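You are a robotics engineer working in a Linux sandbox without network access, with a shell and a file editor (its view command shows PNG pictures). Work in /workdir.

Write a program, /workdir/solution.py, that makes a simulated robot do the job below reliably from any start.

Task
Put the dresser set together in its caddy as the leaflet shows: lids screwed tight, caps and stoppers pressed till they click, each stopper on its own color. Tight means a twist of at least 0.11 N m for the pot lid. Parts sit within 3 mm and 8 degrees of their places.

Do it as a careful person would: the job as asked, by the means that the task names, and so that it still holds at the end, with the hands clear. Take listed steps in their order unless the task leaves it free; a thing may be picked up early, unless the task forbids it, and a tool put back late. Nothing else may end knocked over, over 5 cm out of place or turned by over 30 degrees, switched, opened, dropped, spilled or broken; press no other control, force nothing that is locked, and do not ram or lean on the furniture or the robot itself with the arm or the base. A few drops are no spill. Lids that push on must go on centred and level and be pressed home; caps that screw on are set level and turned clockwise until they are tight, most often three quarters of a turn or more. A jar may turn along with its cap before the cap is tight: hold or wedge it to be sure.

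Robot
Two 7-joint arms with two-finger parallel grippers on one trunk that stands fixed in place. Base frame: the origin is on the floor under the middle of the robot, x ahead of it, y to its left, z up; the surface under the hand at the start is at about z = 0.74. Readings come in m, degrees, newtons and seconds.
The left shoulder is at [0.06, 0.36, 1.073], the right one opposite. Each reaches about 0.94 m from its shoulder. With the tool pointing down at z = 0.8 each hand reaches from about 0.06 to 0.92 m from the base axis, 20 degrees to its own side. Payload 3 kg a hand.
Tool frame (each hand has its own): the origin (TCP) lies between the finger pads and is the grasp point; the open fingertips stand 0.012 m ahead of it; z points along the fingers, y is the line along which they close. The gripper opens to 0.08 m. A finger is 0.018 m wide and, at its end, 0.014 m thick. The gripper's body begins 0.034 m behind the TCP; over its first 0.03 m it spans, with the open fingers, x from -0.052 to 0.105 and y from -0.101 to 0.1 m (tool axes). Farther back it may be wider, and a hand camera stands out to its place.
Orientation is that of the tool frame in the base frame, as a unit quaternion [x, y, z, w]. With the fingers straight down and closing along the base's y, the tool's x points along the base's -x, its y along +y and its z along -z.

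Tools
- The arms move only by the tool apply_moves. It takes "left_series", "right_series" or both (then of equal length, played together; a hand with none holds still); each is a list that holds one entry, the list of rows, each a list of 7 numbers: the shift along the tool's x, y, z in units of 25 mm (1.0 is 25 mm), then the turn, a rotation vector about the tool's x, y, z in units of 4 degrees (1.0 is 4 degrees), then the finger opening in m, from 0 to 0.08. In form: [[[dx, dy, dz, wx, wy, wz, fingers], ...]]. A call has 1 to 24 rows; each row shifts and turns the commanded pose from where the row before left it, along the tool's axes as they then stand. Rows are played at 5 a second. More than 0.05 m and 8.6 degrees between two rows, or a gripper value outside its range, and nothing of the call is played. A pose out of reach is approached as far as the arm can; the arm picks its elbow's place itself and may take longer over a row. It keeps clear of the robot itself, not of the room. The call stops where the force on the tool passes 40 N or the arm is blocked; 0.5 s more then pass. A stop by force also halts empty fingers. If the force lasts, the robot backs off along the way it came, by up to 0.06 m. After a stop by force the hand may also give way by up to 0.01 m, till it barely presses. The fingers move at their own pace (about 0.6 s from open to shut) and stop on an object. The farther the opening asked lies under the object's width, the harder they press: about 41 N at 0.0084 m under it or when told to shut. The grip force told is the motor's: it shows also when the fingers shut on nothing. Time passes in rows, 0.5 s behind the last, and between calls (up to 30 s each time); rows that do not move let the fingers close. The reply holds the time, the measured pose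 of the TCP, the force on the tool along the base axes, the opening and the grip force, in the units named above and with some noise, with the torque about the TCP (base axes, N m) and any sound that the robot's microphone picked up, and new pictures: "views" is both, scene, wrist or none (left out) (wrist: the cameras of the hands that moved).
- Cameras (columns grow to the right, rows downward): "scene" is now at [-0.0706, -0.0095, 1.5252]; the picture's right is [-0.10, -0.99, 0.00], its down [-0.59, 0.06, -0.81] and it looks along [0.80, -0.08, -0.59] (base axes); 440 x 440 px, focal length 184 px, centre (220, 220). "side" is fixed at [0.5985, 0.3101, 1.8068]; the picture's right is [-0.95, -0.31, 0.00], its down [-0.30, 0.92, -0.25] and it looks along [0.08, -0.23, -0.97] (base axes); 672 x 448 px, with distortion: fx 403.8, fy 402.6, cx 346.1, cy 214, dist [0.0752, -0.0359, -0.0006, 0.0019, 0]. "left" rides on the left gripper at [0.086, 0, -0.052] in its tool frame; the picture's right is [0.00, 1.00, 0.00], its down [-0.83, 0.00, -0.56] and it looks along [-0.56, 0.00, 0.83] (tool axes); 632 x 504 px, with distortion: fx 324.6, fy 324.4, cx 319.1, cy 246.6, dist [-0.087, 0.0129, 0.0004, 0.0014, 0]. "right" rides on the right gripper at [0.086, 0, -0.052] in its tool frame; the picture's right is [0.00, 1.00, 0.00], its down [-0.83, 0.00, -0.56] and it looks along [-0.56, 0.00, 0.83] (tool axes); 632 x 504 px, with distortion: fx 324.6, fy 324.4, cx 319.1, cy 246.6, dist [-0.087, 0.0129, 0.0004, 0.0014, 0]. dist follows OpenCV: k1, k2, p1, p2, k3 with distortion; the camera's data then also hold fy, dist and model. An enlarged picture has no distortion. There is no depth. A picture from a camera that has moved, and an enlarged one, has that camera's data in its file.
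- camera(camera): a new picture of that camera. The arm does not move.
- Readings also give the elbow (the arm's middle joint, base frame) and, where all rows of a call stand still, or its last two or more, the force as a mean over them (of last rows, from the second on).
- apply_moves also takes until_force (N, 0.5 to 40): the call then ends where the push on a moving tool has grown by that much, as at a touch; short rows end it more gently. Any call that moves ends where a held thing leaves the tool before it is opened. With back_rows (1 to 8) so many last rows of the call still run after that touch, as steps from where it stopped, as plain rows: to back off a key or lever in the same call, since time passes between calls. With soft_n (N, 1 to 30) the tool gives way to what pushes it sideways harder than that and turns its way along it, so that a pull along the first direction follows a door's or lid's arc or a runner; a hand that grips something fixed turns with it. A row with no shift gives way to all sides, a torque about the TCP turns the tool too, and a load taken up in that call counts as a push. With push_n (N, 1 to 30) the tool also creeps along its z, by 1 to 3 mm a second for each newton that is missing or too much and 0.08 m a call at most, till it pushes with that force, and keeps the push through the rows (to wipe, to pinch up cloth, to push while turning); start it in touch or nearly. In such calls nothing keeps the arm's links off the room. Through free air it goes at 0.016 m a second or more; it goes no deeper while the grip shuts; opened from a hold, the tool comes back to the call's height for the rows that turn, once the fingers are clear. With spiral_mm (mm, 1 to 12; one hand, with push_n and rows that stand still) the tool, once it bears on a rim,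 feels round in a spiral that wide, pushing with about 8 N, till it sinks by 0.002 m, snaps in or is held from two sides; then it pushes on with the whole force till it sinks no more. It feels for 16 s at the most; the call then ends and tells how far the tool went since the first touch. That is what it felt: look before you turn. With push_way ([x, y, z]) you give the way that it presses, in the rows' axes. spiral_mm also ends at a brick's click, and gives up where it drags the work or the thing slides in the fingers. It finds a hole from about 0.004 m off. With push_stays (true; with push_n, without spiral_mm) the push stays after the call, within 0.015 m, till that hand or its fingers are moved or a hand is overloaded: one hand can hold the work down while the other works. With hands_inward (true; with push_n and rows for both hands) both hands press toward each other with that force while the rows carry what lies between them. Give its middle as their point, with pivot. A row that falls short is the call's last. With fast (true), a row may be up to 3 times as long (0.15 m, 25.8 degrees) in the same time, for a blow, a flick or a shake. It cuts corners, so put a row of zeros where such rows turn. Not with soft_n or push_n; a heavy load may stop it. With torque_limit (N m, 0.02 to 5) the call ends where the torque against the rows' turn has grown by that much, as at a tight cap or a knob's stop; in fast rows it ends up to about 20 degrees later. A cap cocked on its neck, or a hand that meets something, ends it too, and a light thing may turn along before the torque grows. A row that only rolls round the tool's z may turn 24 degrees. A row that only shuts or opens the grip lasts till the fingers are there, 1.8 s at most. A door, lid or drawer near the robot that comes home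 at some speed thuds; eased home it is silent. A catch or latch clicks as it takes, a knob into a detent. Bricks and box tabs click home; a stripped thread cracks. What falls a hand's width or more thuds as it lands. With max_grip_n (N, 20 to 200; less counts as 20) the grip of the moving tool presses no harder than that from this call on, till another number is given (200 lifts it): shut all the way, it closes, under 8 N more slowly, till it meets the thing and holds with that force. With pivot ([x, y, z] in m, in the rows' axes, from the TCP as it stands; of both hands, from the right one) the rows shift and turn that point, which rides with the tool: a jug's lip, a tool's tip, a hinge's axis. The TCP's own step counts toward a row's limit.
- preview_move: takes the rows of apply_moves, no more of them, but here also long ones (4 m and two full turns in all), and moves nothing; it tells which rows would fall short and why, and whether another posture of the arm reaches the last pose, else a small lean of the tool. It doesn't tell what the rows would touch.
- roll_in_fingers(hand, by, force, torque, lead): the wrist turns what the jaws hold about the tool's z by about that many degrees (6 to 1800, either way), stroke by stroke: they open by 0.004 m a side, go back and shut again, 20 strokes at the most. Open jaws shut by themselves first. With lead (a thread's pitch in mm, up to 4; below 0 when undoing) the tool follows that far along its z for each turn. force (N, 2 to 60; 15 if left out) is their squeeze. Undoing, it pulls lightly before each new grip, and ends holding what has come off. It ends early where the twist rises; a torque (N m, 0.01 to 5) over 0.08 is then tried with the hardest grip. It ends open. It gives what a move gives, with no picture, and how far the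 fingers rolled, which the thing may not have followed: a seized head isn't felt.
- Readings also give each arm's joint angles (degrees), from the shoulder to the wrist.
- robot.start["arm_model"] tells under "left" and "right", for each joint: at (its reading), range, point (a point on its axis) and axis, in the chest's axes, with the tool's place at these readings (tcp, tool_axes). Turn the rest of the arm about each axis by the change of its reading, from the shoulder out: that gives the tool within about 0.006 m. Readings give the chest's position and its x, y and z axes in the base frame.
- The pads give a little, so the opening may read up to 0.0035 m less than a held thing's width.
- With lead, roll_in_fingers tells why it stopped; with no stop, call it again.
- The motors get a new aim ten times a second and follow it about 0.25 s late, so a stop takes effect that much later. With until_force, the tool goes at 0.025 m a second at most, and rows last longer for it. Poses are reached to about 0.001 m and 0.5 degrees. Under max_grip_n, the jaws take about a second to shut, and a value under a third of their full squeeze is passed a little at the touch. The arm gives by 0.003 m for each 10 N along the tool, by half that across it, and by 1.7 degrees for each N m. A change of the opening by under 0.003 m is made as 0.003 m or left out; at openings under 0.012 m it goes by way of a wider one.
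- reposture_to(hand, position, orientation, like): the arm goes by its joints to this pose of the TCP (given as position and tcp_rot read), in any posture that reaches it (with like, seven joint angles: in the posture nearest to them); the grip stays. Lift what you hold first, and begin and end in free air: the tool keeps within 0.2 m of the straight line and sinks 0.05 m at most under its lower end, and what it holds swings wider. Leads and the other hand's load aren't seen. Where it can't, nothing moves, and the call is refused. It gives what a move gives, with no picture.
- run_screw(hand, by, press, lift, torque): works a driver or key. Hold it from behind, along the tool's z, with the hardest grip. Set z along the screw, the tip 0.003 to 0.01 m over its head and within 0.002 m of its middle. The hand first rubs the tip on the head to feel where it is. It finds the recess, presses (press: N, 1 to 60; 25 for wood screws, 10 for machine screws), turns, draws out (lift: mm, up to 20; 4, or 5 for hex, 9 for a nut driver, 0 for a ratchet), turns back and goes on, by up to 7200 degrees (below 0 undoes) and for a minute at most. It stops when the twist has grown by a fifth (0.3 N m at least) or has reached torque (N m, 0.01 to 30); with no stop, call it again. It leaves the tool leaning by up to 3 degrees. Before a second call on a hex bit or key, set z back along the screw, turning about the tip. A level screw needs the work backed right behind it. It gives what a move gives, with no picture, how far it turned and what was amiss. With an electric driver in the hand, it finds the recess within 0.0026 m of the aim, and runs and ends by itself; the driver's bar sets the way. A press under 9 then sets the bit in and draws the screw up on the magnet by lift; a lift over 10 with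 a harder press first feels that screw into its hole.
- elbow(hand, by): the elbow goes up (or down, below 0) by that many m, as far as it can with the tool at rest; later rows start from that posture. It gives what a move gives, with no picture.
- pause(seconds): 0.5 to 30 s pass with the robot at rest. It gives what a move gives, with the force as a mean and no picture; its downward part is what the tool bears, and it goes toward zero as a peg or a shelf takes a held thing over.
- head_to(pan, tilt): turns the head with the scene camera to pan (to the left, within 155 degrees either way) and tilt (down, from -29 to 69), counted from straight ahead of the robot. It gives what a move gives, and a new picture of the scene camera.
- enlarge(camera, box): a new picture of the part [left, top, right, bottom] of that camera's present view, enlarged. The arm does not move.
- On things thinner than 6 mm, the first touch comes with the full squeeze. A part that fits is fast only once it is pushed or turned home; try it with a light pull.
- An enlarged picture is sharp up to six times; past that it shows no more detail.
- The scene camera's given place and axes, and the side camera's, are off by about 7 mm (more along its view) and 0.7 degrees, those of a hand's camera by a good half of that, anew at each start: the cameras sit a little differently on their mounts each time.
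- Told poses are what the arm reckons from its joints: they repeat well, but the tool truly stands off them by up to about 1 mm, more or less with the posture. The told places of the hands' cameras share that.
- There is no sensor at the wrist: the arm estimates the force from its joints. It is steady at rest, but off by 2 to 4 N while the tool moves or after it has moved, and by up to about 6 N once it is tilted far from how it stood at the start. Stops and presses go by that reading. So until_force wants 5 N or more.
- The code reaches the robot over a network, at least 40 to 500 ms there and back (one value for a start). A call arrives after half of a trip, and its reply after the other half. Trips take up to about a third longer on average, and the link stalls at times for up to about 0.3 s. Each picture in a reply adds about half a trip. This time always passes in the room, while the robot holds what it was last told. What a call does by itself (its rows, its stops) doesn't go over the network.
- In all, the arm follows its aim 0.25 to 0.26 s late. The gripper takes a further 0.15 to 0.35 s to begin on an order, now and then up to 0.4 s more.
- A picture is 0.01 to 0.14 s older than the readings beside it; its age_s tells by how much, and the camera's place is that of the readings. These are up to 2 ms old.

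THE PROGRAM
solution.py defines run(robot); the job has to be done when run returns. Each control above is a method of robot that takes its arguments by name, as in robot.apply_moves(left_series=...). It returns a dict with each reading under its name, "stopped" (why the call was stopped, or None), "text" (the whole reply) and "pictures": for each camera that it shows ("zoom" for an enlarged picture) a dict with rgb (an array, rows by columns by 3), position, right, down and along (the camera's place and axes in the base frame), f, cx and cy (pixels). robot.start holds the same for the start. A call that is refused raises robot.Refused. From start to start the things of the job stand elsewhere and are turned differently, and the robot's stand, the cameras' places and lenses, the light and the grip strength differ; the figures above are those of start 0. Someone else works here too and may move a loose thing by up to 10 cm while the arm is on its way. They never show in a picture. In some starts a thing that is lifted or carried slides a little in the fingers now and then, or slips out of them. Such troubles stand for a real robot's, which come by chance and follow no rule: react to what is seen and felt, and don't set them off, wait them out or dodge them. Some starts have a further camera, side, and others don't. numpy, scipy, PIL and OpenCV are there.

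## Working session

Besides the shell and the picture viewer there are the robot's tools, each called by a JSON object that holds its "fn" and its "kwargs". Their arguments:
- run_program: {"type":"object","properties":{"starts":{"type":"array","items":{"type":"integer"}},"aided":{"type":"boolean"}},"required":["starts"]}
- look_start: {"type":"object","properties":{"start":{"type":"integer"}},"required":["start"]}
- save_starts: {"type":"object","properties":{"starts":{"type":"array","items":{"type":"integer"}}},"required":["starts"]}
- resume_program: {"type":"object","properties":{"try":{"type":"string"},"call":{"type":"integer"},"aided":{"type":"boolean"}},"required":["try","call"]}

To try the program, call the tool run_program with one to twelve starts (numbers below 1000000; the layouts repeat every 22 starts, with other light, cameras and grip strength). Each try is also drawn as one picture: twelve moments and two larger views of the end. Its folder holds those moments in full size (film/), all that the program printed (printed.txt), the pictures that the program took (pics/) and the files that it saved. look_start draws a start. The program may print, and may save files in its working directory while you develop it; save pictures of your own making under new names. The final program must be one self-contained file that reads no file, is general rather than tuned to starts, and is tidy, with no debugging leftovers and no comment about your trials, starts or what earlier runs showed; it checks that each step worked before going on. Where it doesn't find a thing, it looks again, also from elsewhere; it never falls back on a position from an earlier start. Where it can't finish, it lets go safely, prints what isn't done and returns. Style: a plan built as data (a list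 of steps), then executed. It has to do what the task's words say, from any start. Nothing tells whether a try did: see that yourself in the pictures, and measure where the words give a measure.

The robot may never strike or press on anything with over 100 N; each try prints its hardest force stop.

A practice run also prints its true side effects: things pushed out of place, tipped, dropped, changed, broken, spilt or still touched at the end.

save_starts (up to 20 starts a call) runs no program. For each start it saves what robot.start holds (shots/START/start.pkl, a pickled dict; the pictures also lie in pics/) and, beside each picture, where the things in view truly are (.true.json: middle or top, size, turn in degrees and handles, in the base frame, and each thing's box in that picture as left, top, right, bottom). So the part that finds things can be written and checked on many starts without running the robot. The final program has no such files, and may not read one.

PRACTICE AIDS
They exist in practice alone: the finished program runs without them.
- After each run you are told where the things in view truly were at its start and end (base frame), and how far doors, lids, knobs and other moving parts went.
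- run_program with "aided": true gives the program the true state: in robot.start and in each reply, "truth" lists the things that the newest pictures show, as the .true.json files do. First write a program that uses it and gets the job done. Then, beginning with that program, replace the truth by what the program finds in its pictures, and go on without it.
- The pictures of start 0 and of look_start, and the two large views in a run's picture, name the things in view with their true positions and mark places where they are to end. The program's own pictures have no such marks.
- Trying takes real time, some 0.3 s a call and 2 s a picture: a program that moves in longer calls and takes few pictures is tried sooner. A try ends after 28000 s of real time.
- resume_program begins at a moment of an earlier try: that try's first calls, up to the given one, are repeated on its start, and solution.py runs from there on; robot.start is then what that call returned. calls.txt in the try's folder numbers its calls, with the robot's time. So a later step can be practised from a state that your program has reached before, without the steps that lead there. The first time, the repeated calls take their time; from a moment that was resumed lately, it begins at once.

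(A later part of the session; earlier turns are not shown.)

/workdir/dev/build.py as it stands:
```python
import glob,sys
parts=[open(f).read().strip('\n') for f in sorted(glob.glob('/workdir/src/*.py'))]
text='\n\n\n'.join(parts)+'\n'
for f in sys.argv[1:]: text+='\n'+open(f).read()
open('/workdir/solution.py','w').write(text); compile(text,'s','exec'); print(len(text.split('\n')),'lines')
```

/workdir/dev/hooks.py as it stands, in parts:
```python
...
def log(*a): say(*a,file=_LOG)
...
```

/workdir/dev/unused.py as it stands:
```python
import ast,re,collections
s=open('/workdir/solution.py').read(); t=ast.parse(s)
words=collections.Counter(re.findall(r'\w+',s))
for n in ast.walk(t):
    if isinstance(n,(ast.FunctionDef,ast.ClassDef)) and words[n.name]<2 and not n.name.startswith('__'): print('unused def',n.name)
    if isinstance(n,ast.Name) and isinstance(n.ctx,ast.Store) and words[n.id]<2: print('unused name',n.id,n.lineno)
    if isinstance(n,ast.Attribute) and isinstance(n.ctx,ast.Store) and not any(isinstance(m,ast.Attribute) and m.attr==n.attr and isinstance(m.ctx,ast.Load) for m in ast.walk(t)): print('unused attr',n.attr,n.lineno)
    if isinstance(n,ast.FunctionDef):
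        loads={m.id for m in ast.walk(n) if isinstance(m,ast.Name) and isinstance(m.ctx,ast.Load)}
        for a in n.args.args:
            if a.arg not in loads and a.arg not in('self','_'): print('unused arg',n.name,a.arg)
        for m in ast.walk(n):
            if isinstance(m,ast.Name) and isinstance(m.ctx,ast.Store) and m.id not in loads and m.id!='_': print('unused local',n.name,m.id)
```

{"fn": "run_program", "kwargs": {"starts": [70,78,79,80,81,82,83,84,85,86,87,88]}}

```text
start 70: the program ran to its end; ended at 939 s after 332 calls; force stops 0; side effects: none; picture: runs/038_start70/film.png
truly, at the start (base frame, m): dresser caddy middle [0.732, -0.02, 0.764], turned -110.0 degrees; scent bottle middle [0.78, 0.278, 0.775], turned -82.0 degrees; scent bottle middle [0.936, 0.279, 0.775], turned -92.0 degrees; scent bottle middle [0.914, 0.165, 0.775], turned -128.0 degrees; cream pot middle [0.696, 0.178, 0.76], turned -109.0 degrees; open lipstick middle [0.653, -0.266, 0.773], turned -72.0 degrees; cream pot middle [0.604, 0.305, 0.76], turned -68.0 degrees; open lipstick middle [0.667, -0.307, 0.773], turned -72.0 degrees; bottle stopper middle [0.633, -0.395, 0.765], turned -72.0 degrees; bottle stopper middle [0.601, -0.3, 0.765], turned -72.0 degrees; bottle stopper middle [0.617, -0.347, 0.765], turned -72.0 degrees; pot lid middle [0.893, -0.242, 0.748], turned -72.0 degrees; lipstick cap middle [0.681, -0.349, 0.763], turned -72.0 degrees; pot lid middle [0.813, -0.251, 0.748], turned -77.0 degrees; lipstick cap middle [0.695, -0.391, 0.763], turned -72.0 degrees; stopper board middle [0.645, -0.338, 0.748], turned -72.0 degrees
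truly, at the end (base frame, m): dresser caddy middle [0.733, -0.02, 0.764], turned -111.0 degrees; scent bottle middle [0.794, 0.048, 0.783], turned -21.0 degrees; scent bottle middle [0.764, -0.032, 0.783], turned -68.0 degrees; scent bottle middle [0.733, -0.11, 0.783], turned -111.0 degrees; cream pot middle [0.732, 0.079, 0.768], turned -110.0 degrees; open lipstick middle [0.707, 0.013, 0.777], turned -51.0 degrees; cream pot middle [0.666, -0.093, 0.768], turned -110.0 degrees; open lipstick middle [0.691, -0.028, 0.777], turned -66.0 degrees; bottle stopper middle [0.794, 0.048, 0.828], turned 9.0 degrees; bottle stopper middle [0.764, -0.032, 0.828], turned -22.0 degrees; bottle stopper middle [0.733, -0.11, 0.828], turned -52.0 degrees; pot lid middle [0.666, -0.093, 0.787], turned 58.0 degrees; lipstick cap middle [0.707, 0.013, 0.795], turned -6.0 degrees; pot lid middle [0.732, 0.079, 0.787], turned 126.0 degrees; lipstick cap middle [0.691, -0.028, 0.795], turned -21.0 degrees; stopper board middle [0.646, -0.338, 0.748], turned -72.0 degrees

start 78: the program ran to its end; ended at 797 s after 316 calls; force stops 0; side effects: none; picture: runs/038_start78/film.png
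truly, at the start (base frame, m): dresser caddy middle [0.783, -0.038, 0.764], turned -80.0 degrees; scent bottle middle [0.764, 0.333, 0.775], turned -109.0 degrees; scent bottle middle [0.945, 0.323, 0.775], turned -108.0 degrees; scent bottle middle [0.925, 0.11, 0.775], turned -110.0 degrees; cream pot middle [0.771, 0.206, 0.76], turned -63.0 degrees; open lipstick middle [0.719, -0.257, 0.773], turned -93.0 degrees; cream pot middle [0.605, 0.272, 0.76], turned -80.0 degrees; open lipstick middle [0.717, -0.3, 0.773], turned -93.0 degrees; bottle stopper middle [0.653, -0.369, 0.765], turned -93.0 degrees; bottle stopper middle [0.659, -0.269, 0.765], turned -93.0 degrees; bottle stopper middle [0.656, -0.319, 0.765], turned -93.0 degrees; pot lid middle [0.889, -0.263, 0.748], turned -91.0 degrees; lipstick cap middle [0.714, -0.344, 0.763], turned -93.0 degrees; pot lid middle [0.829, -0.39, 0.748], turned -84.0 degrees; lipstick cap middle [0.712, -0.388, 0.763], turned -93.0 degrees; stopper board middle [0.686, -0.321, 0.748], turned -93.0 degrees
truly, at the end (base frame, m): dresser caddy middle [0.784, -0.038, 0.764], turned -81.0 degrees; scent bottle middle [0.804, 0.051, 0.783], turned -171.0 degrees; scent bottle middle [0.818, -0.032, 0.783], turned -113.0 degrees; scent bottle middle [0.831, -0.115, 0.783], turned 99.0 degrees; cream pot middle [0.734, 0.047, 0.768], turned -80.0 degrees; open lipstick middle [0.746, -0.021, 0.777], turned -95.0 degrees; cream pot middle [0.764, -0.134, 0.768], turned -171.0 degrees; open lipstick middle [0.753, -0.065, 0.777], turned -68.0 degrees; bottle stopper middle [0.804, 0.051, 0.828], turned 39.0 degrees; bottle stopper middle [0.818, -0.032, 0.828], turned -171.0 degrees; bottle stopper middle [0.831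, -0.115, 0.828], turned 8.0 degrees; pot lid middle [0.734, 0.047, 0.787], turned 100.0 degrees; lipstick cap middle [0.746, -0.021, 0.795], turned -51.0 degrees; pot lid middle [0.764, -0.134, 0.787], turned 120.0 degrees; lipstick cap middle [0.753, -0.065, 0.795], turned -67.0 degrees; stopper board middle [0.686, -0.321, 0.748], turned -93.0 degrees

start 79: the program ran to its end; ended at 870 s after 331 calls; force stops 0; side effects: none; picture: runs/038_start79/film.png
truly, at the start (base frame, m): dresser caddy middle [0.789, -0.038, 0.764], turned -100.0 degrees; scent bottle middle [0.767, 0.315, 0.775], turned -103.0 degrees; scent bottle middle [0.914, 0.362, 0.775], turned -98.0 degrees; scent bottle middle [0.828, 0.217, 0.775], turned -109.0 degrees; cream pot middle [0.585, 0.172, 0.76], turned -76.0 degrees; open lipstick middle [0.697, -0.236, 0.773], turned -75.0 degrees; cream pot middle [0.576, 0.311, 0.76], turned -81.0 degrees; open lipstick middle [0.709, -0.278, 0.773], turned -75.0 degrees; bottle stopper middle [0.67, -0.364, 0.765], turned -75.0 degrees; bottle stopper middle [0.643, -0.267, 0.765], turned -75.0 degrees; bottle stopper middle [0.656, -0.315, 0.765], turned -75.0 degrees; pot lid middle [0.886, -0.255, 0.748], turned -56.0 degrees; lipstick cap middle [0.72, -0.321, 0.763], turned -75.0 degrees; pot lid middle [0.836, -0.336, 0.748], turned -84.0 degrees; lipstick cap middle [0.732, -0.363, 0.763], turned -75.0 degrees; stopper board middle [0.685, -0.307, 0.748], turned -75.0 degrees
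truly, at the end (base frame, m): dresser caddy middle [0.792, -0.041, 0.764], turned -103.0 degrees; scent bottle middle [0.844, 0.034, 0.783], turned 167.0 degrees; scent bottle middle [0.825, -0.048, 0.783], turned -140.0 degrees; scent bottle middle [0.806, -0.131, 0.783], turned 77.0 degrees; cream pot middle [0.736, -0.122, 0.768], turned -102.0 degrees; open lipstick middle [0.762, -0.011, 0.777], turned 32.0 degrees; cream pot middle [0.777, 0.057, 0.768], turned -12.0 degrees; open lipstick middle [0.752, -0.054, 0.777], turned -88.0 degrees; bottle stopper middle [0.844, 0.034, 0.828], turned 17.0 degrees; bottle stopper middle [0.825, -0.048, 0.828], turned 47.0 degrees; bottle stopper middle [0.806, -0.131, 0.828], turned -58.0 degrees; pot lid middle [0.777, 0.057, 0.787], turned 127.0 degrees; lipstick cap middle [0.762, -0.011, 0.795], turned -58.0 degrees; pot lid middle [0.736, -0.122, 0.787], turned 116.0 degrees; lipstick cap middle [0.752, -0.054, 0.795], turned -29.0 degrees; stopper board middle [0.685, -0.307, 0.748], turned -75.0 degrees

start 80: the program ran to its end; ended at 810 s after 302 calls; force stops 0; side effects: none; picture: runs/038_start80/film.png
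truly, at the start (base frame, m): dresser caddy middle [0.746, -0.009, 0.764], turned -118.0 degrees; scent bottle middle [0.77, 0.22, 0.775], turned -118.0 degrees; scent bottle middle [0.712, 0.411, 0.775], turned -51.0 degrees; scent bottle middle [0.865, 0.212, 0.775], turned -102.0 degrees; cream pot middle [0.598, 0.198, 0.76], turned -100.0 degrees; open lipstick middle [0.684, -0.27, 0.773], turned -100.0 degrees; cream pot middle [0.687, 0.251, 0.76], turned -70.0 degrees; open lipstick middle [0.676, -0.313, 0.773], turned -100.0 degrees; bottle stopper middle [0.604, -0.373, 0.765], turned -100.0 degrees; bottle stopper middle [0.622, -0.275, 0.765], turned -100.0 degrees; bottle stopper middle [0.613, -0.324, 0.765], turned -100.0 degrees; pot lid middle [0.759, -0.213, 0.748], turned -126.0 degrees; lipstick cap middle [0.668, -0.356, 0.763], turned -100.0 degrees; pot lid middle [0.919, -0.353, 0.748], turned -112.0 degrees; lipstick cap middle [0.66, -0.4, 0.763], turned -100.0 degrees; stopper board middle [0.642, -0.329, 0.748], turned -100.0 degrees
truly, at the end (base frame, m): dresser caddy middle [0.746, -0.009, 0.764], turned -118.0 degrees; scent bottle middle [0.815, 0.05, 0.783], turned -28.0 degrees; scent bottle middle [0.776, -0.024, 0.783], turned 1.0 degrees; scent bottle middle [0.734, -0.098, 0.783], turned -118.0 degrees; cream pot middle [0.67, -0.072, 0.768], turned -118.0 degrees; open lipstick middle [0.725, 0.028, 0.777], turned -81.0 degrees; cream pot middle [0.758, 0.09, 0.768], turned -119.0 degrees; open lipstick middle [0.704, -0.011, 0.777], turned -93.0 degrees; bottle stopper middle [0.815, 0.05, 0.828], turned 1.0 degrees; bottle stopper middle [0.776, -0.024, 0.828], turned -20.0 degrees; bottle stopper middle [0.734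, -0.098, 0.828], turned -88.0 degrees; pot lid middle [0.67, -0.072, 0.787], turned 71.0 degrees; lipstick cap middle [0.725, 0.028, 0.795], turned 85.0 degrees; pot lid middle [0.758, 0.09, 0.787], turned 69.0 degrees; lipstick cap middle [0.704, -0.011, 0.795], turned -59.0 degrees; stopper board middle [0.642, -0.329, 0.748], turned -100.0 degrees

start 81: the program ran to its end; ended at 820 s after 331 calls; force stops 0; side effects: none; picture: runs/038_start81/film.png
truly, at the start (base frame, m): dresser caddy middle [0.774, 0.016, 0.764], turned -106.0 degrees; scent bottle middle [0.751, 0.312, 0.775], turned -121.0 degrees; scent bottle middle [0.859, 0.41, 0.775], turned -90.0 degrees; scent bottle middle [0.945, 0.206, 0.775], turned -95.0 degrees; cream pot middle [0.616, 0.223, 0.76], turned -102.0 degrees; open lipstick middle [0.744, -0.201, 0.773], turned -98.0 degrees; cream pot middle [0.658, 0.314, 0.76], turned -88.0 degrees; open lipstick middle [0.738, -0.245, 0.773], turned -98.0 degrees; bottle stopper middle [0.668, -0.307, 0.765], turned -98.0 degrees; bottle stopper middle [0.683, -0.209, 0.765], turned -98.0 degrees; bottle stopper middle [0.675, -0.258, 0.765], turned -98.0 degrees; pot lid middle [0.888, -0.182, 0.748], turned -60.0 degrees; lipstick cap middle [0.732, -0.288, 0.763], turned -98.0 degrees; pot lid middle [0.819, -0.342, 0.748], turned -91.0 degrees; lipstick cap middle [0.725, -0.332, 0.763], turned -98.0 degrees; stopper board middle [0.705, -0.262, 0.748], turned -98.0 degrees
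truly, at the end (base frame, m): dresser caddy middle [0.774, 0.015, 0.764], turned -106.0 degrees; scent bottle middle [0.829, 0.087, 0.783], turned 164.0 degrees; scent bottle middle [0.806, 0.007, 0.783], turned -90.0 degrees; scent bottle middle [0.784, -0.075, 0.783], turned -106.0 degrees; cream pot middle [0.765, 0.114, 0.768], turned -107.0 degrees; open lipstick middle [0.746, 0.047, 0.777], turned 30.0 degrees; cream pot middle [0.715, -0.063, 0.768], turned 76.0 degrees; open lipstick middle [0.734, 0.004, 0.777], turned -91.0 degrees; bottle stopper middle [0.829, 0.087, 0.828], turned -152.0 degrees; bottle stopper middle [0.806, 0.007, 0.828], turned -58.0 degrees; bottle stopper middle [0.784, -0.075, 0.828], turned -90.0 degrees; pot lid middle [0.765, 0.114, 0.787], turned 148.0 degrees; lipstick cap middle [0.746, 0.047, 0.795], turned -61.0 degrees; pot lid middle [0.715, -0.063, 0.787], turned 120.0 degrees; lipstick cap middle [0.734, 0.004, 0.795], turned -2.0 degrees

start 82: the program ran to its end; ended at 880 s after 306 calls; force stops 0; side effects: none; picture: runs/038_start82/film.png
truly, at the start (base frame, m): dresser caddy middle [0.764, 0.026, 0.764], turned -90.0 degrees; scent bottle middle [0.777, 0.338, 0.775], turned -69.0 degrees; scent bottle middle [0.936, 0.39, 0.775], turned -56.0 degrees; scent bottle middle [0.902, 0.225, 0.775], turned -61.0 degrees; cream pot middle [0.588, 0.21, 0.76], turned -102.0 degrees; open lipstick middle [0.674, -0.217, 0.773], turned -64.0 degrees; cream pot middle [0.774, 0.239, 0.76], turned -57.0 degrees; open lipstick middle [0.693, -0.257, 0.773], turned -64.0 degrees; bottle stopper middle [0.67, -0.348, 0.765], turned -64.0 degrees; bottle stopper middle [0.627, -0.258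, 0.765], turned -64.0 degrees; bottle stopper middle [0.649, -0.303, 0.765], turned -64.0 degrees; pot lid middle [0.803, -0.27, 0.748], turned -95.0 degrees; lipstick cap middle [0.712, -0.296, 0.763], turned -64.0 degrees; pot lid middle [0.854, -0.34, 0.748], turned -82.0 degrees; lipstick cap middle [0.731, -0.336, 0.763], turned -64.0 degrees; stopper board middle [0.676, -0.29, 0.748], turned -64.0 degrees
truly, at the end (base frame, m): dresser caddy middle [0.766, 0.025, 0.764], turned -92.0 degrees; scent bottle middle [0.802, 0.109, 0.783], turned -2.0 degrees; scent bottle middle [0.8, 0.025, 0.783], turned -40.0 degrees; scent bottle middle [0.797, -0.06, 0.783], turned -91.0 degrees; cream pot middle [0.728, -0.066, 0.768], turned -91.0 degrees; open lipstick middle [0.732, 0.048, 0.777], turned 28.0 degrees; cream pot middle [0.733, 0.118, 0.768], turned -92.0 degrees; open lipstick middle [0.73, 0.004, 0.777], turned -78.0 degrees; bottle stopper middle [0.802, 0.109, 0.828], turned -10.0 degrees; bottle stopper middle [0.8, 0.025, 0.828], turned -165.0 degrees; bottle stopper middle [0.797, -0.06, 0.828], turned 11.0 degrees; pot lid middle [0.728, -0.066, 0.787], turned 99.0 degrees; lipstick cap middle [0.732, 0.048, 0.795], turned -46.0 degrees; pot lid middle [0.733, 0.118, 0.787], turned 112.0 degrees; lipstick cap middle [0.73, 0.004, 0.795], turned 12.0 degrees; stopper board middle [0.676, -0.289, 0.748], turned -64.0 degrees

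start 83: the program ran to its end; ended at 805 s after 311 calls; force stops 0; side effects: none; picture: runs/038_start83/film.png
truly, at the start (base frame, m): dresser caddy middle [0.777, -0.047, 0.764], turned -104.0 degrees; scent bottle middle [0.883, 0.328, 0.775], turned -70.0 degrees; scent bottle middle [0.926, 0.259, 0.775], turned -115.0 degrees; scent bottle middle [0.769, 0.154, 0.775], turned -114.0 degrees; cream pot middle [0.635, 0.262, 0.76], turned -117.0 degrees; open lipstick middle [0.652, -0.248, 0.773], turned -97.0 degrees; cream pot middle [0.793, 0.383, 0.76], turned -130.0 degrees; open lipstick middle [0.647, -0.292, 0.773], turned -97.0 degrees; bottle stopper middle [0.579, -0.357, 0.765], turned -97.0 degrees; bottle stopper middle [0.59, -0.257, 0.765], turned -97.0 degrees; bottle stopper middle [0.585, -0.307, 0.765], turned -97.0 degrees; pot lid middle [0.722, -0.263, 0.748], turned -101.0 degrees; lipstick cap middle [0.642, -0.336, 0.763], turned -97.0 degrees; pot lid middle [0.834, -0.361, 0.748], turned -76.0 degrees; lipstick cap middle [0.637, -0.38, 0.763], turned -97.0 degrees; stopper board middle [0.614, -0.311, 0.748], turned -97.0 degrees
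truly, at the end (base frame, m): dresser caddy middle [0.774, -0.047, 0.764], turned -107.0 degrees; scent bottle middle [0.83, 0.026, 0.783], turned -107.0 degrees; scent bottle middle [0.806, -0.056, 0.783], turned -132.0 degrees; scent bottle middle [0.781, -0.137, 0.783], turned -106.0 degrees; cream pot middle [0.713, -0.125, 0.768], turned 74.0 degrees; open lipstick middle [0.746, -0.015, 0.777], turned -121.0 degrees; cream pot middle [0.765, 0.051, 0.768], turned 162.0 degrees; open lipstick middle [0.733, -0.058, 0.777], turned -91.0 degrees; bottle stopper middle [0.83, 0.026, 0.828], turned 0.0 degrees; bottle stopper middle [0.806, -0.056, 0.828], turned 12.0 degrees; bottle stopper middle [0.781, -0.137, 0.828], turned -63.0 degrees; pot lid middle [0.713, -0.125, 0.787], turned 93.0 degrees; lipstick cap middle [0.746, -0.015, 0.795], turned -32.0 degrees; pot lid middle [0.765, 0.051, 0.787], turned 102.0 degrees; lipstick cap middle [0.733, -0.058, 0.795], turned -60.0 degrees; stopper board middle [0.614, -0.31, 0.748], turned -97.0 degrees

start 84: the program ran to its end; ended at 812 s after 316 calls; force stops 0; side effects: none; picture: runs/038_start84/film.png
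truly, at the start (base frame, m): dresser caddy middle [0.756, -0.042, 0.764], turned -80.0 degrees; scent bottle middle [0.869, 0.218, 0.775], turned -79.0 degrees; scent bottle middle [0.883, 0.331, 0.775], turned -86.0 degrees; scent bottle middle [0.754, 0.185, 0.775], turned -117.0 degrees; cream pot middle [0.677, 0.177, 0.76], turned -105.0 degrees; open lipstick middle [0.733, -0.252, 0.773], turned -80.0 degrees; cream pot middle [0.709, 0.283, 0.76], turned -109.0 degrees; open lipstick middle [0.741, -0.296, 0.773], turned -80.0 degrees; bottle stopper middle [0.694, -0.377, 0.765], turned -80.0 degrees; bottle stopper middle [0.677, -0.278, 0.765], turned -80.0 degrees; bottle stopper middle [0.685, -0.327, 0.765], turned -80.0 degrees; pot lid middle [0.865, -0.24, 0.748], turned -102.0 degrees; lipstick cap middle [0.748, -0.339, 0.763], turned -80.0 degrees; pot lid middle [0.828, -0.358, 0.748], turned -109.0 degrees; lipstick cap middle [0.756, -0.382, 0.763], turned -80.0 degrees; stopper board middle [0.715, -0.322, 0.748], turned -80.0 degrees
truly, at the end (base frame, m): dresser caddy middle [0.756, -0.042, 0.764], turned -80.0 degrees; scent bottle middle [0.774, 0.047, 0.783], turned -79.0 degrees; scent bottle middle [0.789, -0.036, 0.783], turned -106.0 degrees; scent bottle middle [0.804, -0.12, 0.783], turned -79.0 degrees; cream pot middle [0.704, 0.042, 0.768], turned -79.0 degrees; open lipstick middle [0.717, -0.027, 0.777], turned -93.0 degrees; cream pot middle [0.737, -0.139, 0.768], turned -79.0 degrees; open lipstick middle [0.725, -0.07, 0.777], turned -65.0 degrees; bottle stopper middle [0.774, 0.047, 0.828], turned -140.0 degrees; bottle stopper middle [0.789, -0.036, 0.828], turned -5.0 degrees; bottle stopper middle [0.804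, -0.12, 0.828], turned -65.0 degrees; pot lid middle [0.704, 0.042, 0.787], turned 73.0 degrees; lipstick cap middle [0.717, -0.027, 0.795], turned -35.0 degrees; pot lid middle [0.737, -0.139, 0.787], turned 83.0 degrees; lipstick cap middle [0.725, -0.07, 0.795], turned 10.0 degrees; stopper board middle [0.715, -0.322, 0.748], turned -80.0 degrees

start 85: the program ran to its end; ended at 820 s after 324 calls; force stops 0; side effects: none; picture: runs/038_start85/film.png
truly, at the start (base frame, m): dresser caddy middle [0.768, -0.036, 0.764], turned -67.0 degrees; scent bottle middle [0.882, 0.33, 0.775], turned -95.0 degrees; scent bottle middle [0.875, 0.42, 0.775], turned -100.0 degrees; scent bottle middle [0.877, 0.191, 0.775], turned -76.0 degrees; cream pot middle [0.8, 0.176, 0.76], turned -124.0 degrees; open lipstick middle [0.675, -0.253, 0.773], turned -62.0 degrees; cream pot middle [0.754, 0.301, 0.76], turned -128.0 degrees; open lipstick middle [0.696, -0.292, 0.773], turned -62.0 degrees; bottle stopper middle [0.676, -0.383, 0.765], turned -62.0 degrees; bottle stopper middle [0.63, -0.294, 0.765], turned -62.0 degrees; bottle stopper middle [0.653, -0.339, 0.765], turned -62.0 degrees; pot lid middle [0.817, -0.247, 0.748], turned -115.0 degrees; lipstick cap middle [0.716, -0.331, 0.763], turned -62.0 degrees; pot lid middle [0.811, -0.376, 0.748], turned -102.0 degrees; lipstick cap middle [0.737, -0.37, 0.763], turned -62.0 degrees; stopper board middle [0.679, -0.325, 0.748], turned -62.0 degrees
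truly, at the end (base frame, m): dresser caddy middle [0.769, -0.035, 0.764], turned -68.0 degrees; scent bottle middle [0.767, 0.055, 0.783], turned -68.0 degrees; scent bottle middle [0.8, -0.023, 0.783], turned -138.0 degrees; scent bottle middle [0.832, -0.101, 0.783], turned -68.0 degrees; cream pot middle [0.7, 0.036, 0.768], turned -158.0 degrees; open lipstick middle [0.727, -0.029, 0.777], turned -37.0 degrees; cream pot middle [0.77, -0.134, 0.768], turned -157.0 degrees; open lipstick middle [0.744, -0.069, 0.777], turned -38.0 degrees; bottle stopper middle [0.767, 0.055, 0.828], turned 67.0 degrees; bottle stopper middle [0.8, -0.023, 0.828], turned -144.0 degrees; bottle stopper middle [0.832, -0.101, 0.828], turned 35.0 degrees; pot lid middle [0.7, 0.036, 0.787], turned 87.0 degrees; lipstick cap middle [0.727, -0.029, 0.795], turned -8.0 degrees; pot lid middle [0.77, -0.134, 0.787], turned 100.0 degrees; lipstick cap middle [0.744, -0.069, 0.795], turned -9.0 degrees; stopper board middle [0.68, -0.325, 0.748], turned -62.0 degrees

start 86: the program ran to its end; ended at 805 s after 327 calls; force stops 0; side effects: none; picture: runs/038_start86/film.png
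truly, at the start (base frame, m): dresser caddy middle [0.759, -0.022, 0.764], turned -77.0 degrees; scent bottle middle [0.803, 0.258, 0.775], turned -84.0 degrees; scent bottle middle [0.744, 0.423, 0.775], turned -126.0 degrees; scent bottle middle [0.785, 0.172, 0.775], turned -94.0 degrees; cream pot middle [0.612, 0.115, 0.76], turned -76.0 degrees; open lipstick middle [0.723, -0.297, 0.773], turned -77.0 degrees; cream pot middle [0.646, 0.355, 0.76], turned -122.0 degrees; open lipstick middle [0.732, -0.34, 0.773], turned -77.0 degrees; bottle stopper middle [0.689, -0.424, 0.765], turned -77.0 degrees; bottle stopper middle [0.668, -0.326, 0.765], turned -77.0 degrees; bottle stopper middle [0.679, -0.375, 0.765], turned -77.0 degrees; pot lid middle [0.881, -0.274, 0.748], turned -119.0 degrees; lipstick cap middle [0.742, -0.383, 0.763], turned -77.0 degrees; pot lid middle [0.842, -0.377, 0.748], turned -71.0 degrees; lipstick cap middle [0.751, -0.426, 0.763], turned -77.0 degrees; stopper board middle [0.708, -0.368, 0.748], turned -77.0 degrees
truly, at the end (base frame, m): dresser caddy middle [0.759, -0.022, 0.764], turned -77.0 degrees; scent bottle middle [0.773, 0.068, 0.783], turned -77.0 degrees; scent bottle middle [0.792, -0.015, 0.783], turned -172.0 degrees; scent bottle middle [0.81, -0.097, 0.783], turned -77.0 degrees; cream pot middle [0.704, 0.06, 0.768], turned -75.0 degrees; open lipstick middle [0.72, -0.008, 0.777], turned -92.0 degrees; cream pot middle [0.744, -0.12, 0.768], turned -77.0 degrees; open lipstick middle [0.73, -0.051, 0.777], turned -63.0 degrees; bottle stopper middle [0.773, 0.068, 0.828], turned 73.0 degrees; bottle stopper middle [0.792, -0.015, 0.828], turned -138.0 degrees; bottle stopper middle [0.81, -0.097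, 0.828], turned -1.0 degrees; pot lid middle [0.704, 0.06, 0.787], turned 75.0 degrees; lipstick cap middle [0.72, -0.008, 0.795], turned -31.0 degrees; pot lid middle [0.744, -0.12, 0.787], turned 136.0 degrees; lipstick cap middle [0.73, -0.051, 0.795], turned -3.0 degrees; stopper board middle [0.708, -0.368, 0.748], turned -77.0 degrees

start 87: the program ran to its end; ended at 876 s after 319 calls; force stops 0; side effects: none; picture: runs/038_start87/film.png
truly, at the start (base frame, m): dresser caddy middle [0.741, 0.007, 0.764], turned -82.0 degrees; scent bottle middle [0.855, 0.301, 0.775], turned -106.0 degrees; scent bottle middle [0.845, 0.411, 0.775], turned -73.0 degrees; scent bottle middle [0.788, 0.228, 0.775], turned -124.0 degrees; cream pot middle [0.619, 0.251, 0.76], turned -65.0 degrees; open lipstick middle [0.754, -0.274, 0.773], turned -116.0 degrees; cream pot middle [0.706, 0.223, 0.76], turned -84.0 degrees; open lipstick middle [0.735, -0.313, 0.773], turned -116.0 degrees; bottle stopper middle [0.649, -0.352, 0.765], turned -116.0 degrees; bottle stopper middle [0.693, -0.262, 0.765], turned -116.0 degrees; bottle stopper middle [0.671, -0.307, 0.765], turned -116.0 degrees; pot lid middle [0.853, -0.185, 0.748], turned -99.0 degrees; lipstick cap middle [0.715, -0.353, 0.763], turned -116.0 degrees; pot lid middle [0.916, -0.265, 0.748], turned -85.0 degrees; lipstick cap middle [0.696, -0.393, 0.763], turned -116.0 degrees; stopper board middle [0.698, -0.32, 0.748], turned -116.0 degrees
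truly, at the end (base frame, m): dresser caddy middle [0.741, 0.007, 0.764], turned -84.0 degrees; scent bottle middle [0.765, 0.095, 0.783], turned -84.0 degrees; scent bottle middle [0.775, 0.01, 0.783], turned -97.0 degrees; scent bottle middle [0.784, -0.074, 0.783], turned -84.0 degrees; cream pot middle [0.716, -0.089, 0.768], turned -173.0 degrees; open lipstick middle [0.703, 0.025, 0.777], turned -115.0 degrees; cream pot middle [0.695, 0.094, 0.768], turned -83.0 degrees; open lipstick middle [0.708, -0.019, 0.777], turned -69.0 degrees; bottle stopper middle [0.765, 0.095, 0.828], turned 37.0 degrees; bottle stopper middle [0.775, 0.01, 0.828], turned 21.0 degrees; bottle stopper middle [0.784, -0.074, 0.828], turned -98.0 degrees; pot lid middle [0.695, 0.094, 0.787], turned 103.0 degrees; lipstick cap middle [0.703, 0.025, 0.795], turned -13.0 degrees; pot lid middle [0.716, -0.089, 0.787], turned 72.0 degrees; lipstick cap middle [0.708, -0.019, 0.795], turned -69.0 degrees; stopper board middle [0.698, -0.32, 0.748], turned -116.0 degrees

start 88: the program ran to its end; ended at 892 s after 308 calls; force stops 0; side effects: none; picture: runs/038_start88/film.png
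truly, at the start (base frame, m): dresser caddy middle [0.76, 0.01, 0.764], turned -116.0 degrees; scent bottle middle [0.871, 0.32, 0.775], turned -114.0 degrees; scent bottle middle [0.944, 0.306, 0.775], turned -93.0 degrees; scent bottle middle [0.796, 0.234, 0.775], turned -78.0 degrees; cream pot middle [0.604, 0.21, 0.76], turned -81.0 degrees; open lipstick middle [0.748, -0.301, 0.773], turned -117.0 degrees; cream pot middle [0.694, 0.342, 0.76], turned -74.0 degrees; open lipstick middle [0.728, -0.34, 0.773], turned -117.0 degrees; bottle stopper middle [0.642, -0.378, 0.765], turned -117.0 degrees; bottle stopper middle [0.687, -0.288, 0.765], turned -117.0 degrees; bottle stopper middle [0.665, -0.333, 0.765], turned -117.0 degrees; pot lid middle [0.744, -0.189, 0.748], turned -62.0 degrees; lipstick cap middle [0.709, -0.38, 0.763], turned -117.0 degrees; pot lid middle [0.859, -0.305, 0.748], turned -85.0 degrees; lipstick cap middle [0.689, -0.419, 0.763], turned -117.0 degrees; stopper board middle [0.692, -0.346, 0.748], turned -117.0 degrees
truly, at the end (base frame, m): dresser caddy middle [0.76, 0.011, 0.764], turned -116.0 degrees; scent bottle middle [0.827, 0.073, 0.783], turned -115.0 degrees; scent bottle middle [0.79, -0.004, 0.783], turned -74.0 degrees; scent bottle middle [0.754, -0.079, 0.783], turned -116.0 degrees; cream pot middle [0.688, -0.056, 0.768], turned -115.0 degrees; open lipstick middle [0.738, 0.046, 0.777], turned -25.0 degrees; cream pot middle [0.768, 0.109, 0.768], turned -115.0 degrees; open lipstick middle [0.719, 0.006, 0.777], turned 109.0 degrees; bottle stopper middle [0.827, 0.073, 0.828], turned -54.0 degrees; bottle stopper middle [0.79, -0.004, 0.828], turned 34.0 degrees; bottle stopper middle [0.754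, -0.079, 0.828], turned -100.0 degrees; pot lid middle [0.688, -0.056, 0.787], turned 122.0 degrees; lipstick cap middle [0.738, 0.046, 0.795], turned -70.0 degrees; pot lid middle [0.768, 0.109, 0.787], turned 159.0 degrees; lipstick cap middle [0.719, 0.006, 0.795], turned -85.0 degrees; stopper board middle [0.692, -0.346, 0.748], turned -117.0 degrees
```

View /workdir/runs/038_start81/film.png

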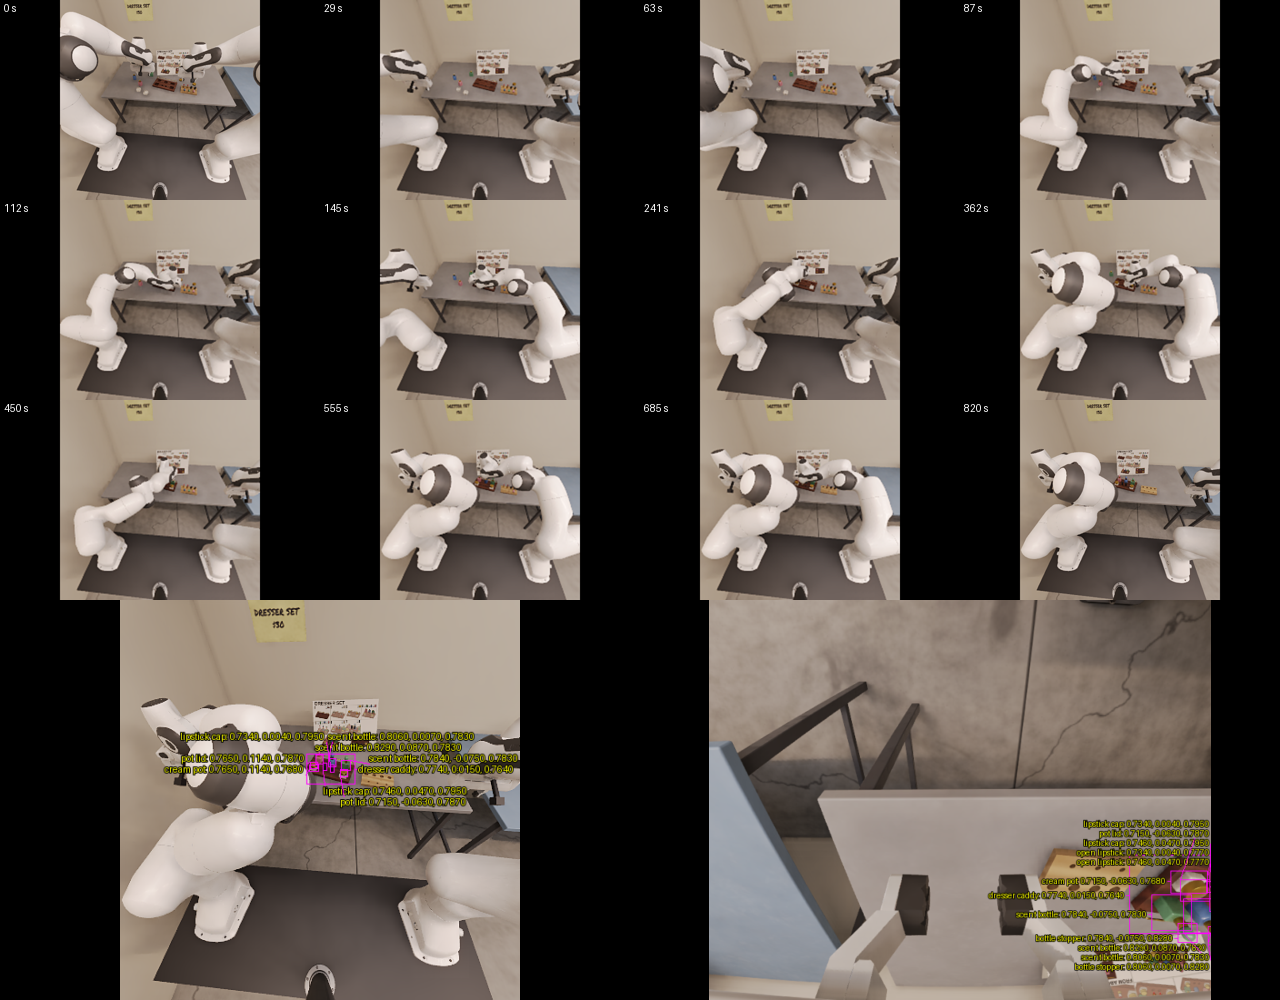

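```bash
cd /workdir; cat > /tmp/el.py <<'EOF'
import glob,re,numpy as np
for f in sorted(glob.glob('/workdir/runs/*/log.txt')):
    run=f.split('/')[-2]
    if int(run[:3])<28: continue
    E={'left':[],'right':[]}
    for l in open(f):
        m=re.match(r'    \[(\d+)\] t=\S+ (left|right) \(([^|]*)\|.* el \[([^]]*)\]',l)
        if m: E[m[2]].append([int(m[1])]+[float(a) for a in m[3].split(',')]+[float(a) for a in m[4].split()])
    o=[]
    for s,sg in (('left',1),('right',-1)):
        a=np.array(E[s])
        if len(a): o.append((a[:,6].min(),(a[:,5]*sg).min()))
    if o and (min(x[0] for x in o)<104 or min(x[1] for x in o)<12): print(run,o)
EOF
python /tmp/el.py; grep -h " left (" runs/038_start81/log.txt | sed -e 's/F\[.*j7/j7/' | awk 'NR%5==0' | cut -c1-125 | head -40; grep calibrated runs/038_start81/log.txt
```

```text
028_start23 [(np.float64(107.99), np.float64(8.09)), (np.float64(106.41), np.float64(14.11))]
028_start24 [(np.float64(107.0), np.float64(11.31)), (np.float64(112.79), np.float64(23.03))]
028_start25 [(np.float64(105.8), np.float64(22.3)), (np.float64(102.8), np.float64(21.8))]
028_start26 [(np.float64(107.4), np.float64(8.11)), (np.float64(107.09), np.float64(6.61))]
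028_start27 [(np.float64(108.7), np.float64(16.2)), (np.float64(108.5), np.float64(11.8))]
028_start29 [(np.float64(108.2), np.float64(17.2)), (np.float64(99.89), np.float64(14.6))]
028_start30 [(np.float64(109.3), np.float64(6.59)), (np.float64(110.0), np.float64(18.69))]
029_start34 [(np.float64(102.8), np.float64(17.09)), (np.float64(108.98), np.float64(14.01))]
029_start36 [(np.float64(110.49), np.float64(23.22)), (np.float64(105.2), np.float64(10.8))]
029_start37 [(np.float64(100.3), np.float64(15.69)), (np.float64(105.79), np.float64(17.89))]
029_start39 [(np.float64(106.7), np.float64(10.5)), (np.float64(111.7), np.float64(22.5))]
029_start42 [(np.float64(110.4), np.float64(13.5)), (np.float64(102.31), np.float64(16.01))]
029_start43 [(np.float64(104.2), np.float64(7.69)), (np.float64(105.52), np.float64(22.2))]
031_start52 [(np.float64(108.8), np.float64(6.41)), (np.float64(109.21), np.float64(17.29))]
031_start56 [(np.float64(102.01), np.float64(17.0)), (np.float64(107.7), np.float64(7.99))]
031_start59 [(np.float64(100.3), np.float64(5.81)), (np.float64(107.0), np.float64(17.69))]
031_start65 [(np.float64(105.49), np.float64(9.12)), (np.float64(105.6), np.float64(22.6))]
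037_start66 [(np.float64(105.7), np.float64(15.91)), (np.float64(109.19), np.float64(10.51))]
037_start67 [(np.float64(107.19), np.float64(8.18)), (np.float64(107.51), np.float64(10.8))]
037_start68 [(np.float64(108.2), np.float64(9.08)), (np.float64(112.6), np.float64(23.2))]
037_start69 [(np.float64(106.01), np.float64(25.49)), (np.float64(102.6), np.float64(20.62))]
037_start73 [(np.float64(109.18), np.float64(16.49)), (np.float64(99.5), np.float64(16.31))]
037_start74 [(np.float64(109.0), np.float64(6.6)), (np.float64(111.0), np.float64(19.1))]
037_start75 [(np.float64(103.81), np.float64(6.1)), (np.float64(111.01), np.float64(16.3))]
038_start78 [(np.float64(101.92), np.float64(14.5)), (np.float64(109.19), np.float64(13.7))]
038_start80 [(np.float64(110.61), np.float64(23.21)), (np.float64(103.51), np.float64(12.49))]
038_start81 [(np.float64(98.58), np.float64(3.5)), (np.float64(107.0), np.float64(18.29))]
038_start87 [(np.float64(103.82), np.float64(6.1)), (np.float64(105.7), np.float64(22.71))]
    [25] t=76.4 left (616.0,222.8,768.2|168.2,179.9) j7 26.2 el [ 31.68  39.48 127.08] []
    [30] t=85.8 left (763.0,113.6,776.2|164.6,179.7) j7 18.7 el [ 37.38  32.32 115.49] ['stopped in row 12 (left hand): UF']
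    [35] t=94.1 left (658.8,312.1,801.3|-177.6,166.0) j7 20.1 el [ 32.3   42.3  125.59] []
    [40] t=104.8 left (712.4,-34.2,817.8|0.8,167.7) j7 -118.3 el [ 37.3   31.4  115.49] []
    [45] t=113.6 left (713.7,-63.4,780.7|-15.1,166.3) j7 -132.1 el [ 37.51  28.81 111.79] []
    [66] t=160.1 left (762.8,113.3,873.6|164.6,179.6) j7 -13.7 el [ 30.5   17.92 119.2 ] []
    [71] t=211.9 left (764.2,111.0,796.3|57.7,179.7) j7 -124.5 el [ 30.88  15.91 113.61] ['fingers rolled: 493.0', 'strokes: 
    [76] t=242.9 left (763.4,111.3,851.0|36.3,179.6) j7 -145.2 el [ 30.11  16.1  116.8 ] []
    [106] t=378.0 left (944.1,204.9,831.8|-6.5,140.2) j7 -193.6 el [ 37.01  26.41 104.09] []
    [111] t=389.6 left (617.7,25.6,796.3|29.3,140.5) j7 -133.5 el [  8.21   3.51 109.08] []
    [116] t=398.6 left (617.1,27.1,843.3|29.3,140.5) j7 -134.7 el [  7.3    3.71 111.9 ] []
    [135] t=438.0 left (861.5,407.0,832.7|150.0,166.0) j7 -61.3 el [ 37.5   28.3  111.21] []
    [140] t=449.5 left (805.6,4.5,814.2|149.6,165.9) j7 -26.5 el [ 31.01  15.01 107.9 ] []
    [145] t=457.2 left (806.1,4.2,794.0|149.7,165.9) j7 -26.0 el [ 31.4  15.5 106.7] []
    [150] t=465.2 left (750.8,308.7,832.8|58.5,166.0) j7 -141.5 el [ 29.21  15.11 117.01] []
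    [155] t=475.6 left (829.2,86.8,815.0|-15.5,166.3) j7 -193.8 el [ 32.98  18.01 111.4 ] []
    [160] t=479.8 left (828.1,87.0,815.5|-15.3,166.5) j7 -194.1 el [ 32.98  18.11 111.51] []
    [165] t=492.4 left (467.5,436.7,999.7|148.7,177.8) j7 -81.5 el [ 11.   12.6 129.5] []
    [206] t=569.6 left (803.0,5.3,863.1|148.9,165.9) j7 -28.7 el [ 30.01  14.   110.09] ['stopped in row 7 (left hand): UF']
    [211] t=581.2 left (397.9,503.1,1004.3|180.0,179.6) j7 -62.3 el [ 12.21  11.71 128.19] []
    [230] t=619.8 left (645.0,33.0,768.9|74.9,165.9) j7 -97.4 el [ 19.6    6.91 113.19] []
    [235] t=627.9 left (829.4,85.9,854.0|-0.4,165.7) j7 -176.3 el [ 32.2   17.31 113.01] []
    [240] t=634.9 left (829.6,85.9,892.1|-0.8,165.6) j7 -177.1 el [ 31.72  17.39 114.99] []
    [245] t=643.2 left (829.3,85.4,862.5|-16.7,172.6) j7 -190.9 el [ 34.2   20.19 111.79] []
    [250] t=651.8 left (828.9,85.8,895.7|-16.8,173.1) j7 -190.5 el [ 34.1   20.4  113.11] []
    [300] t=754.4 left (747.2,44.7,836.2|89.4,179.9) j7 -88.5 el [ 28.6   13.21 113.2 ] []
    [305] t=764.5 left (747.0,44.2,867.5|89.4,179.8) j7 -88.5 el [ 28.21  13.2  114.71] []
    [324] t=806.1 left (735.3,1.8,836.4|89.1,179.8) j7 -84.1 el [ 28.2   12.6  112.57] []
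    [329] t=814.8 left (734.7,1.8,871.9|89.6,179.7) j7 -83.5 el [ 27.69  12.6  114.29] []
  calibrated right 5 views; mount [ 3.43 -0.64 -3.58] [-0.1   0.02 -0.17] bias -0.2 err 0.1 caddy (773.1,16.4,740.0|-105.4,0.0)
  calibrated left 5 views; mount [ 3.78 -6.69 -3.87] [-0.16  0.13 -0.1 ] bias -0.3 err 0.28 caddy (773.2,14.5,740.0|-105.4,0.0)
```

```bash
cd /workdir; cp -r src /tmp/src_038; python dev/build.py; python dev/unused.py; awk 'length>120{print FILENAME": "FNR}' solution.py; python -m pyflakes solution.py 2>&1 | head; grep -n "open(\|pickle\|print(\|imwrite" solution.py; grep -n "#" solution.py | cut -c1-170
```

```text
1962 lines
unused local cap_way_up shade
unused local cap_way_up shade
unused def run
python3.13: No module named pyflakes
1958:        print(f"Stopped: {trouble}")
1961:        print(f"Not done: {step.action} the {step.part}")
20:# ----------------------------------------------------------------- geometry
112:# ------------------------------------------------------------------- shapes
113:# Sizes are given in mm, in the thing's own frame: origin under its middle, z up.
114:# Each solid tells its outline as seen from an eye (points and tangents) and
115:# the distance of points from its surface (negative inside).
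271:# -------------------------------------------------------------- the set's parts
320:# Where the small parts are handed out on the board (mm).
325:# Log brightness, log red/green and log blue/green against the table: (middle, spread).
336:# ------------------------------------------------------------------- vision
481:# ------------------------------------------------------------------ fitting
595:    # Seen in part, the caddy has rival fits, such as its rail for its edge: a jump has to be clearly better.
778:# --------------------------------------------------------------------- arms
947:        # The picture's axes are told more finely than the tool's quaternion.
982:# ------------------------------------------------------- what is known to be where
1055:            # An edge could dip into a broad top between that top's points.
1104:    # Moving
1157:    # Looking
1314:            # Gold, white and black show up on many things; the bottles' colours only on their like and the leaflet.
1418:# ----------------------------------------------------------- choosing grasps
1619:        # Standing on the table is a gain even if the way on from there isn't clear yet.
1626:        # A makeshift grasp is good enough only for bringing a thing to where it can be taken better.
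1640:# ----------------------------------------------------------------- handling
1828:# ------------------------------------------------------------------ the job
1887:        # Short turns from here on, so that the caddy can't be swung round.
1890:        # A twist that has moved the caddy was ample; any other is confirmed by a second one.
```

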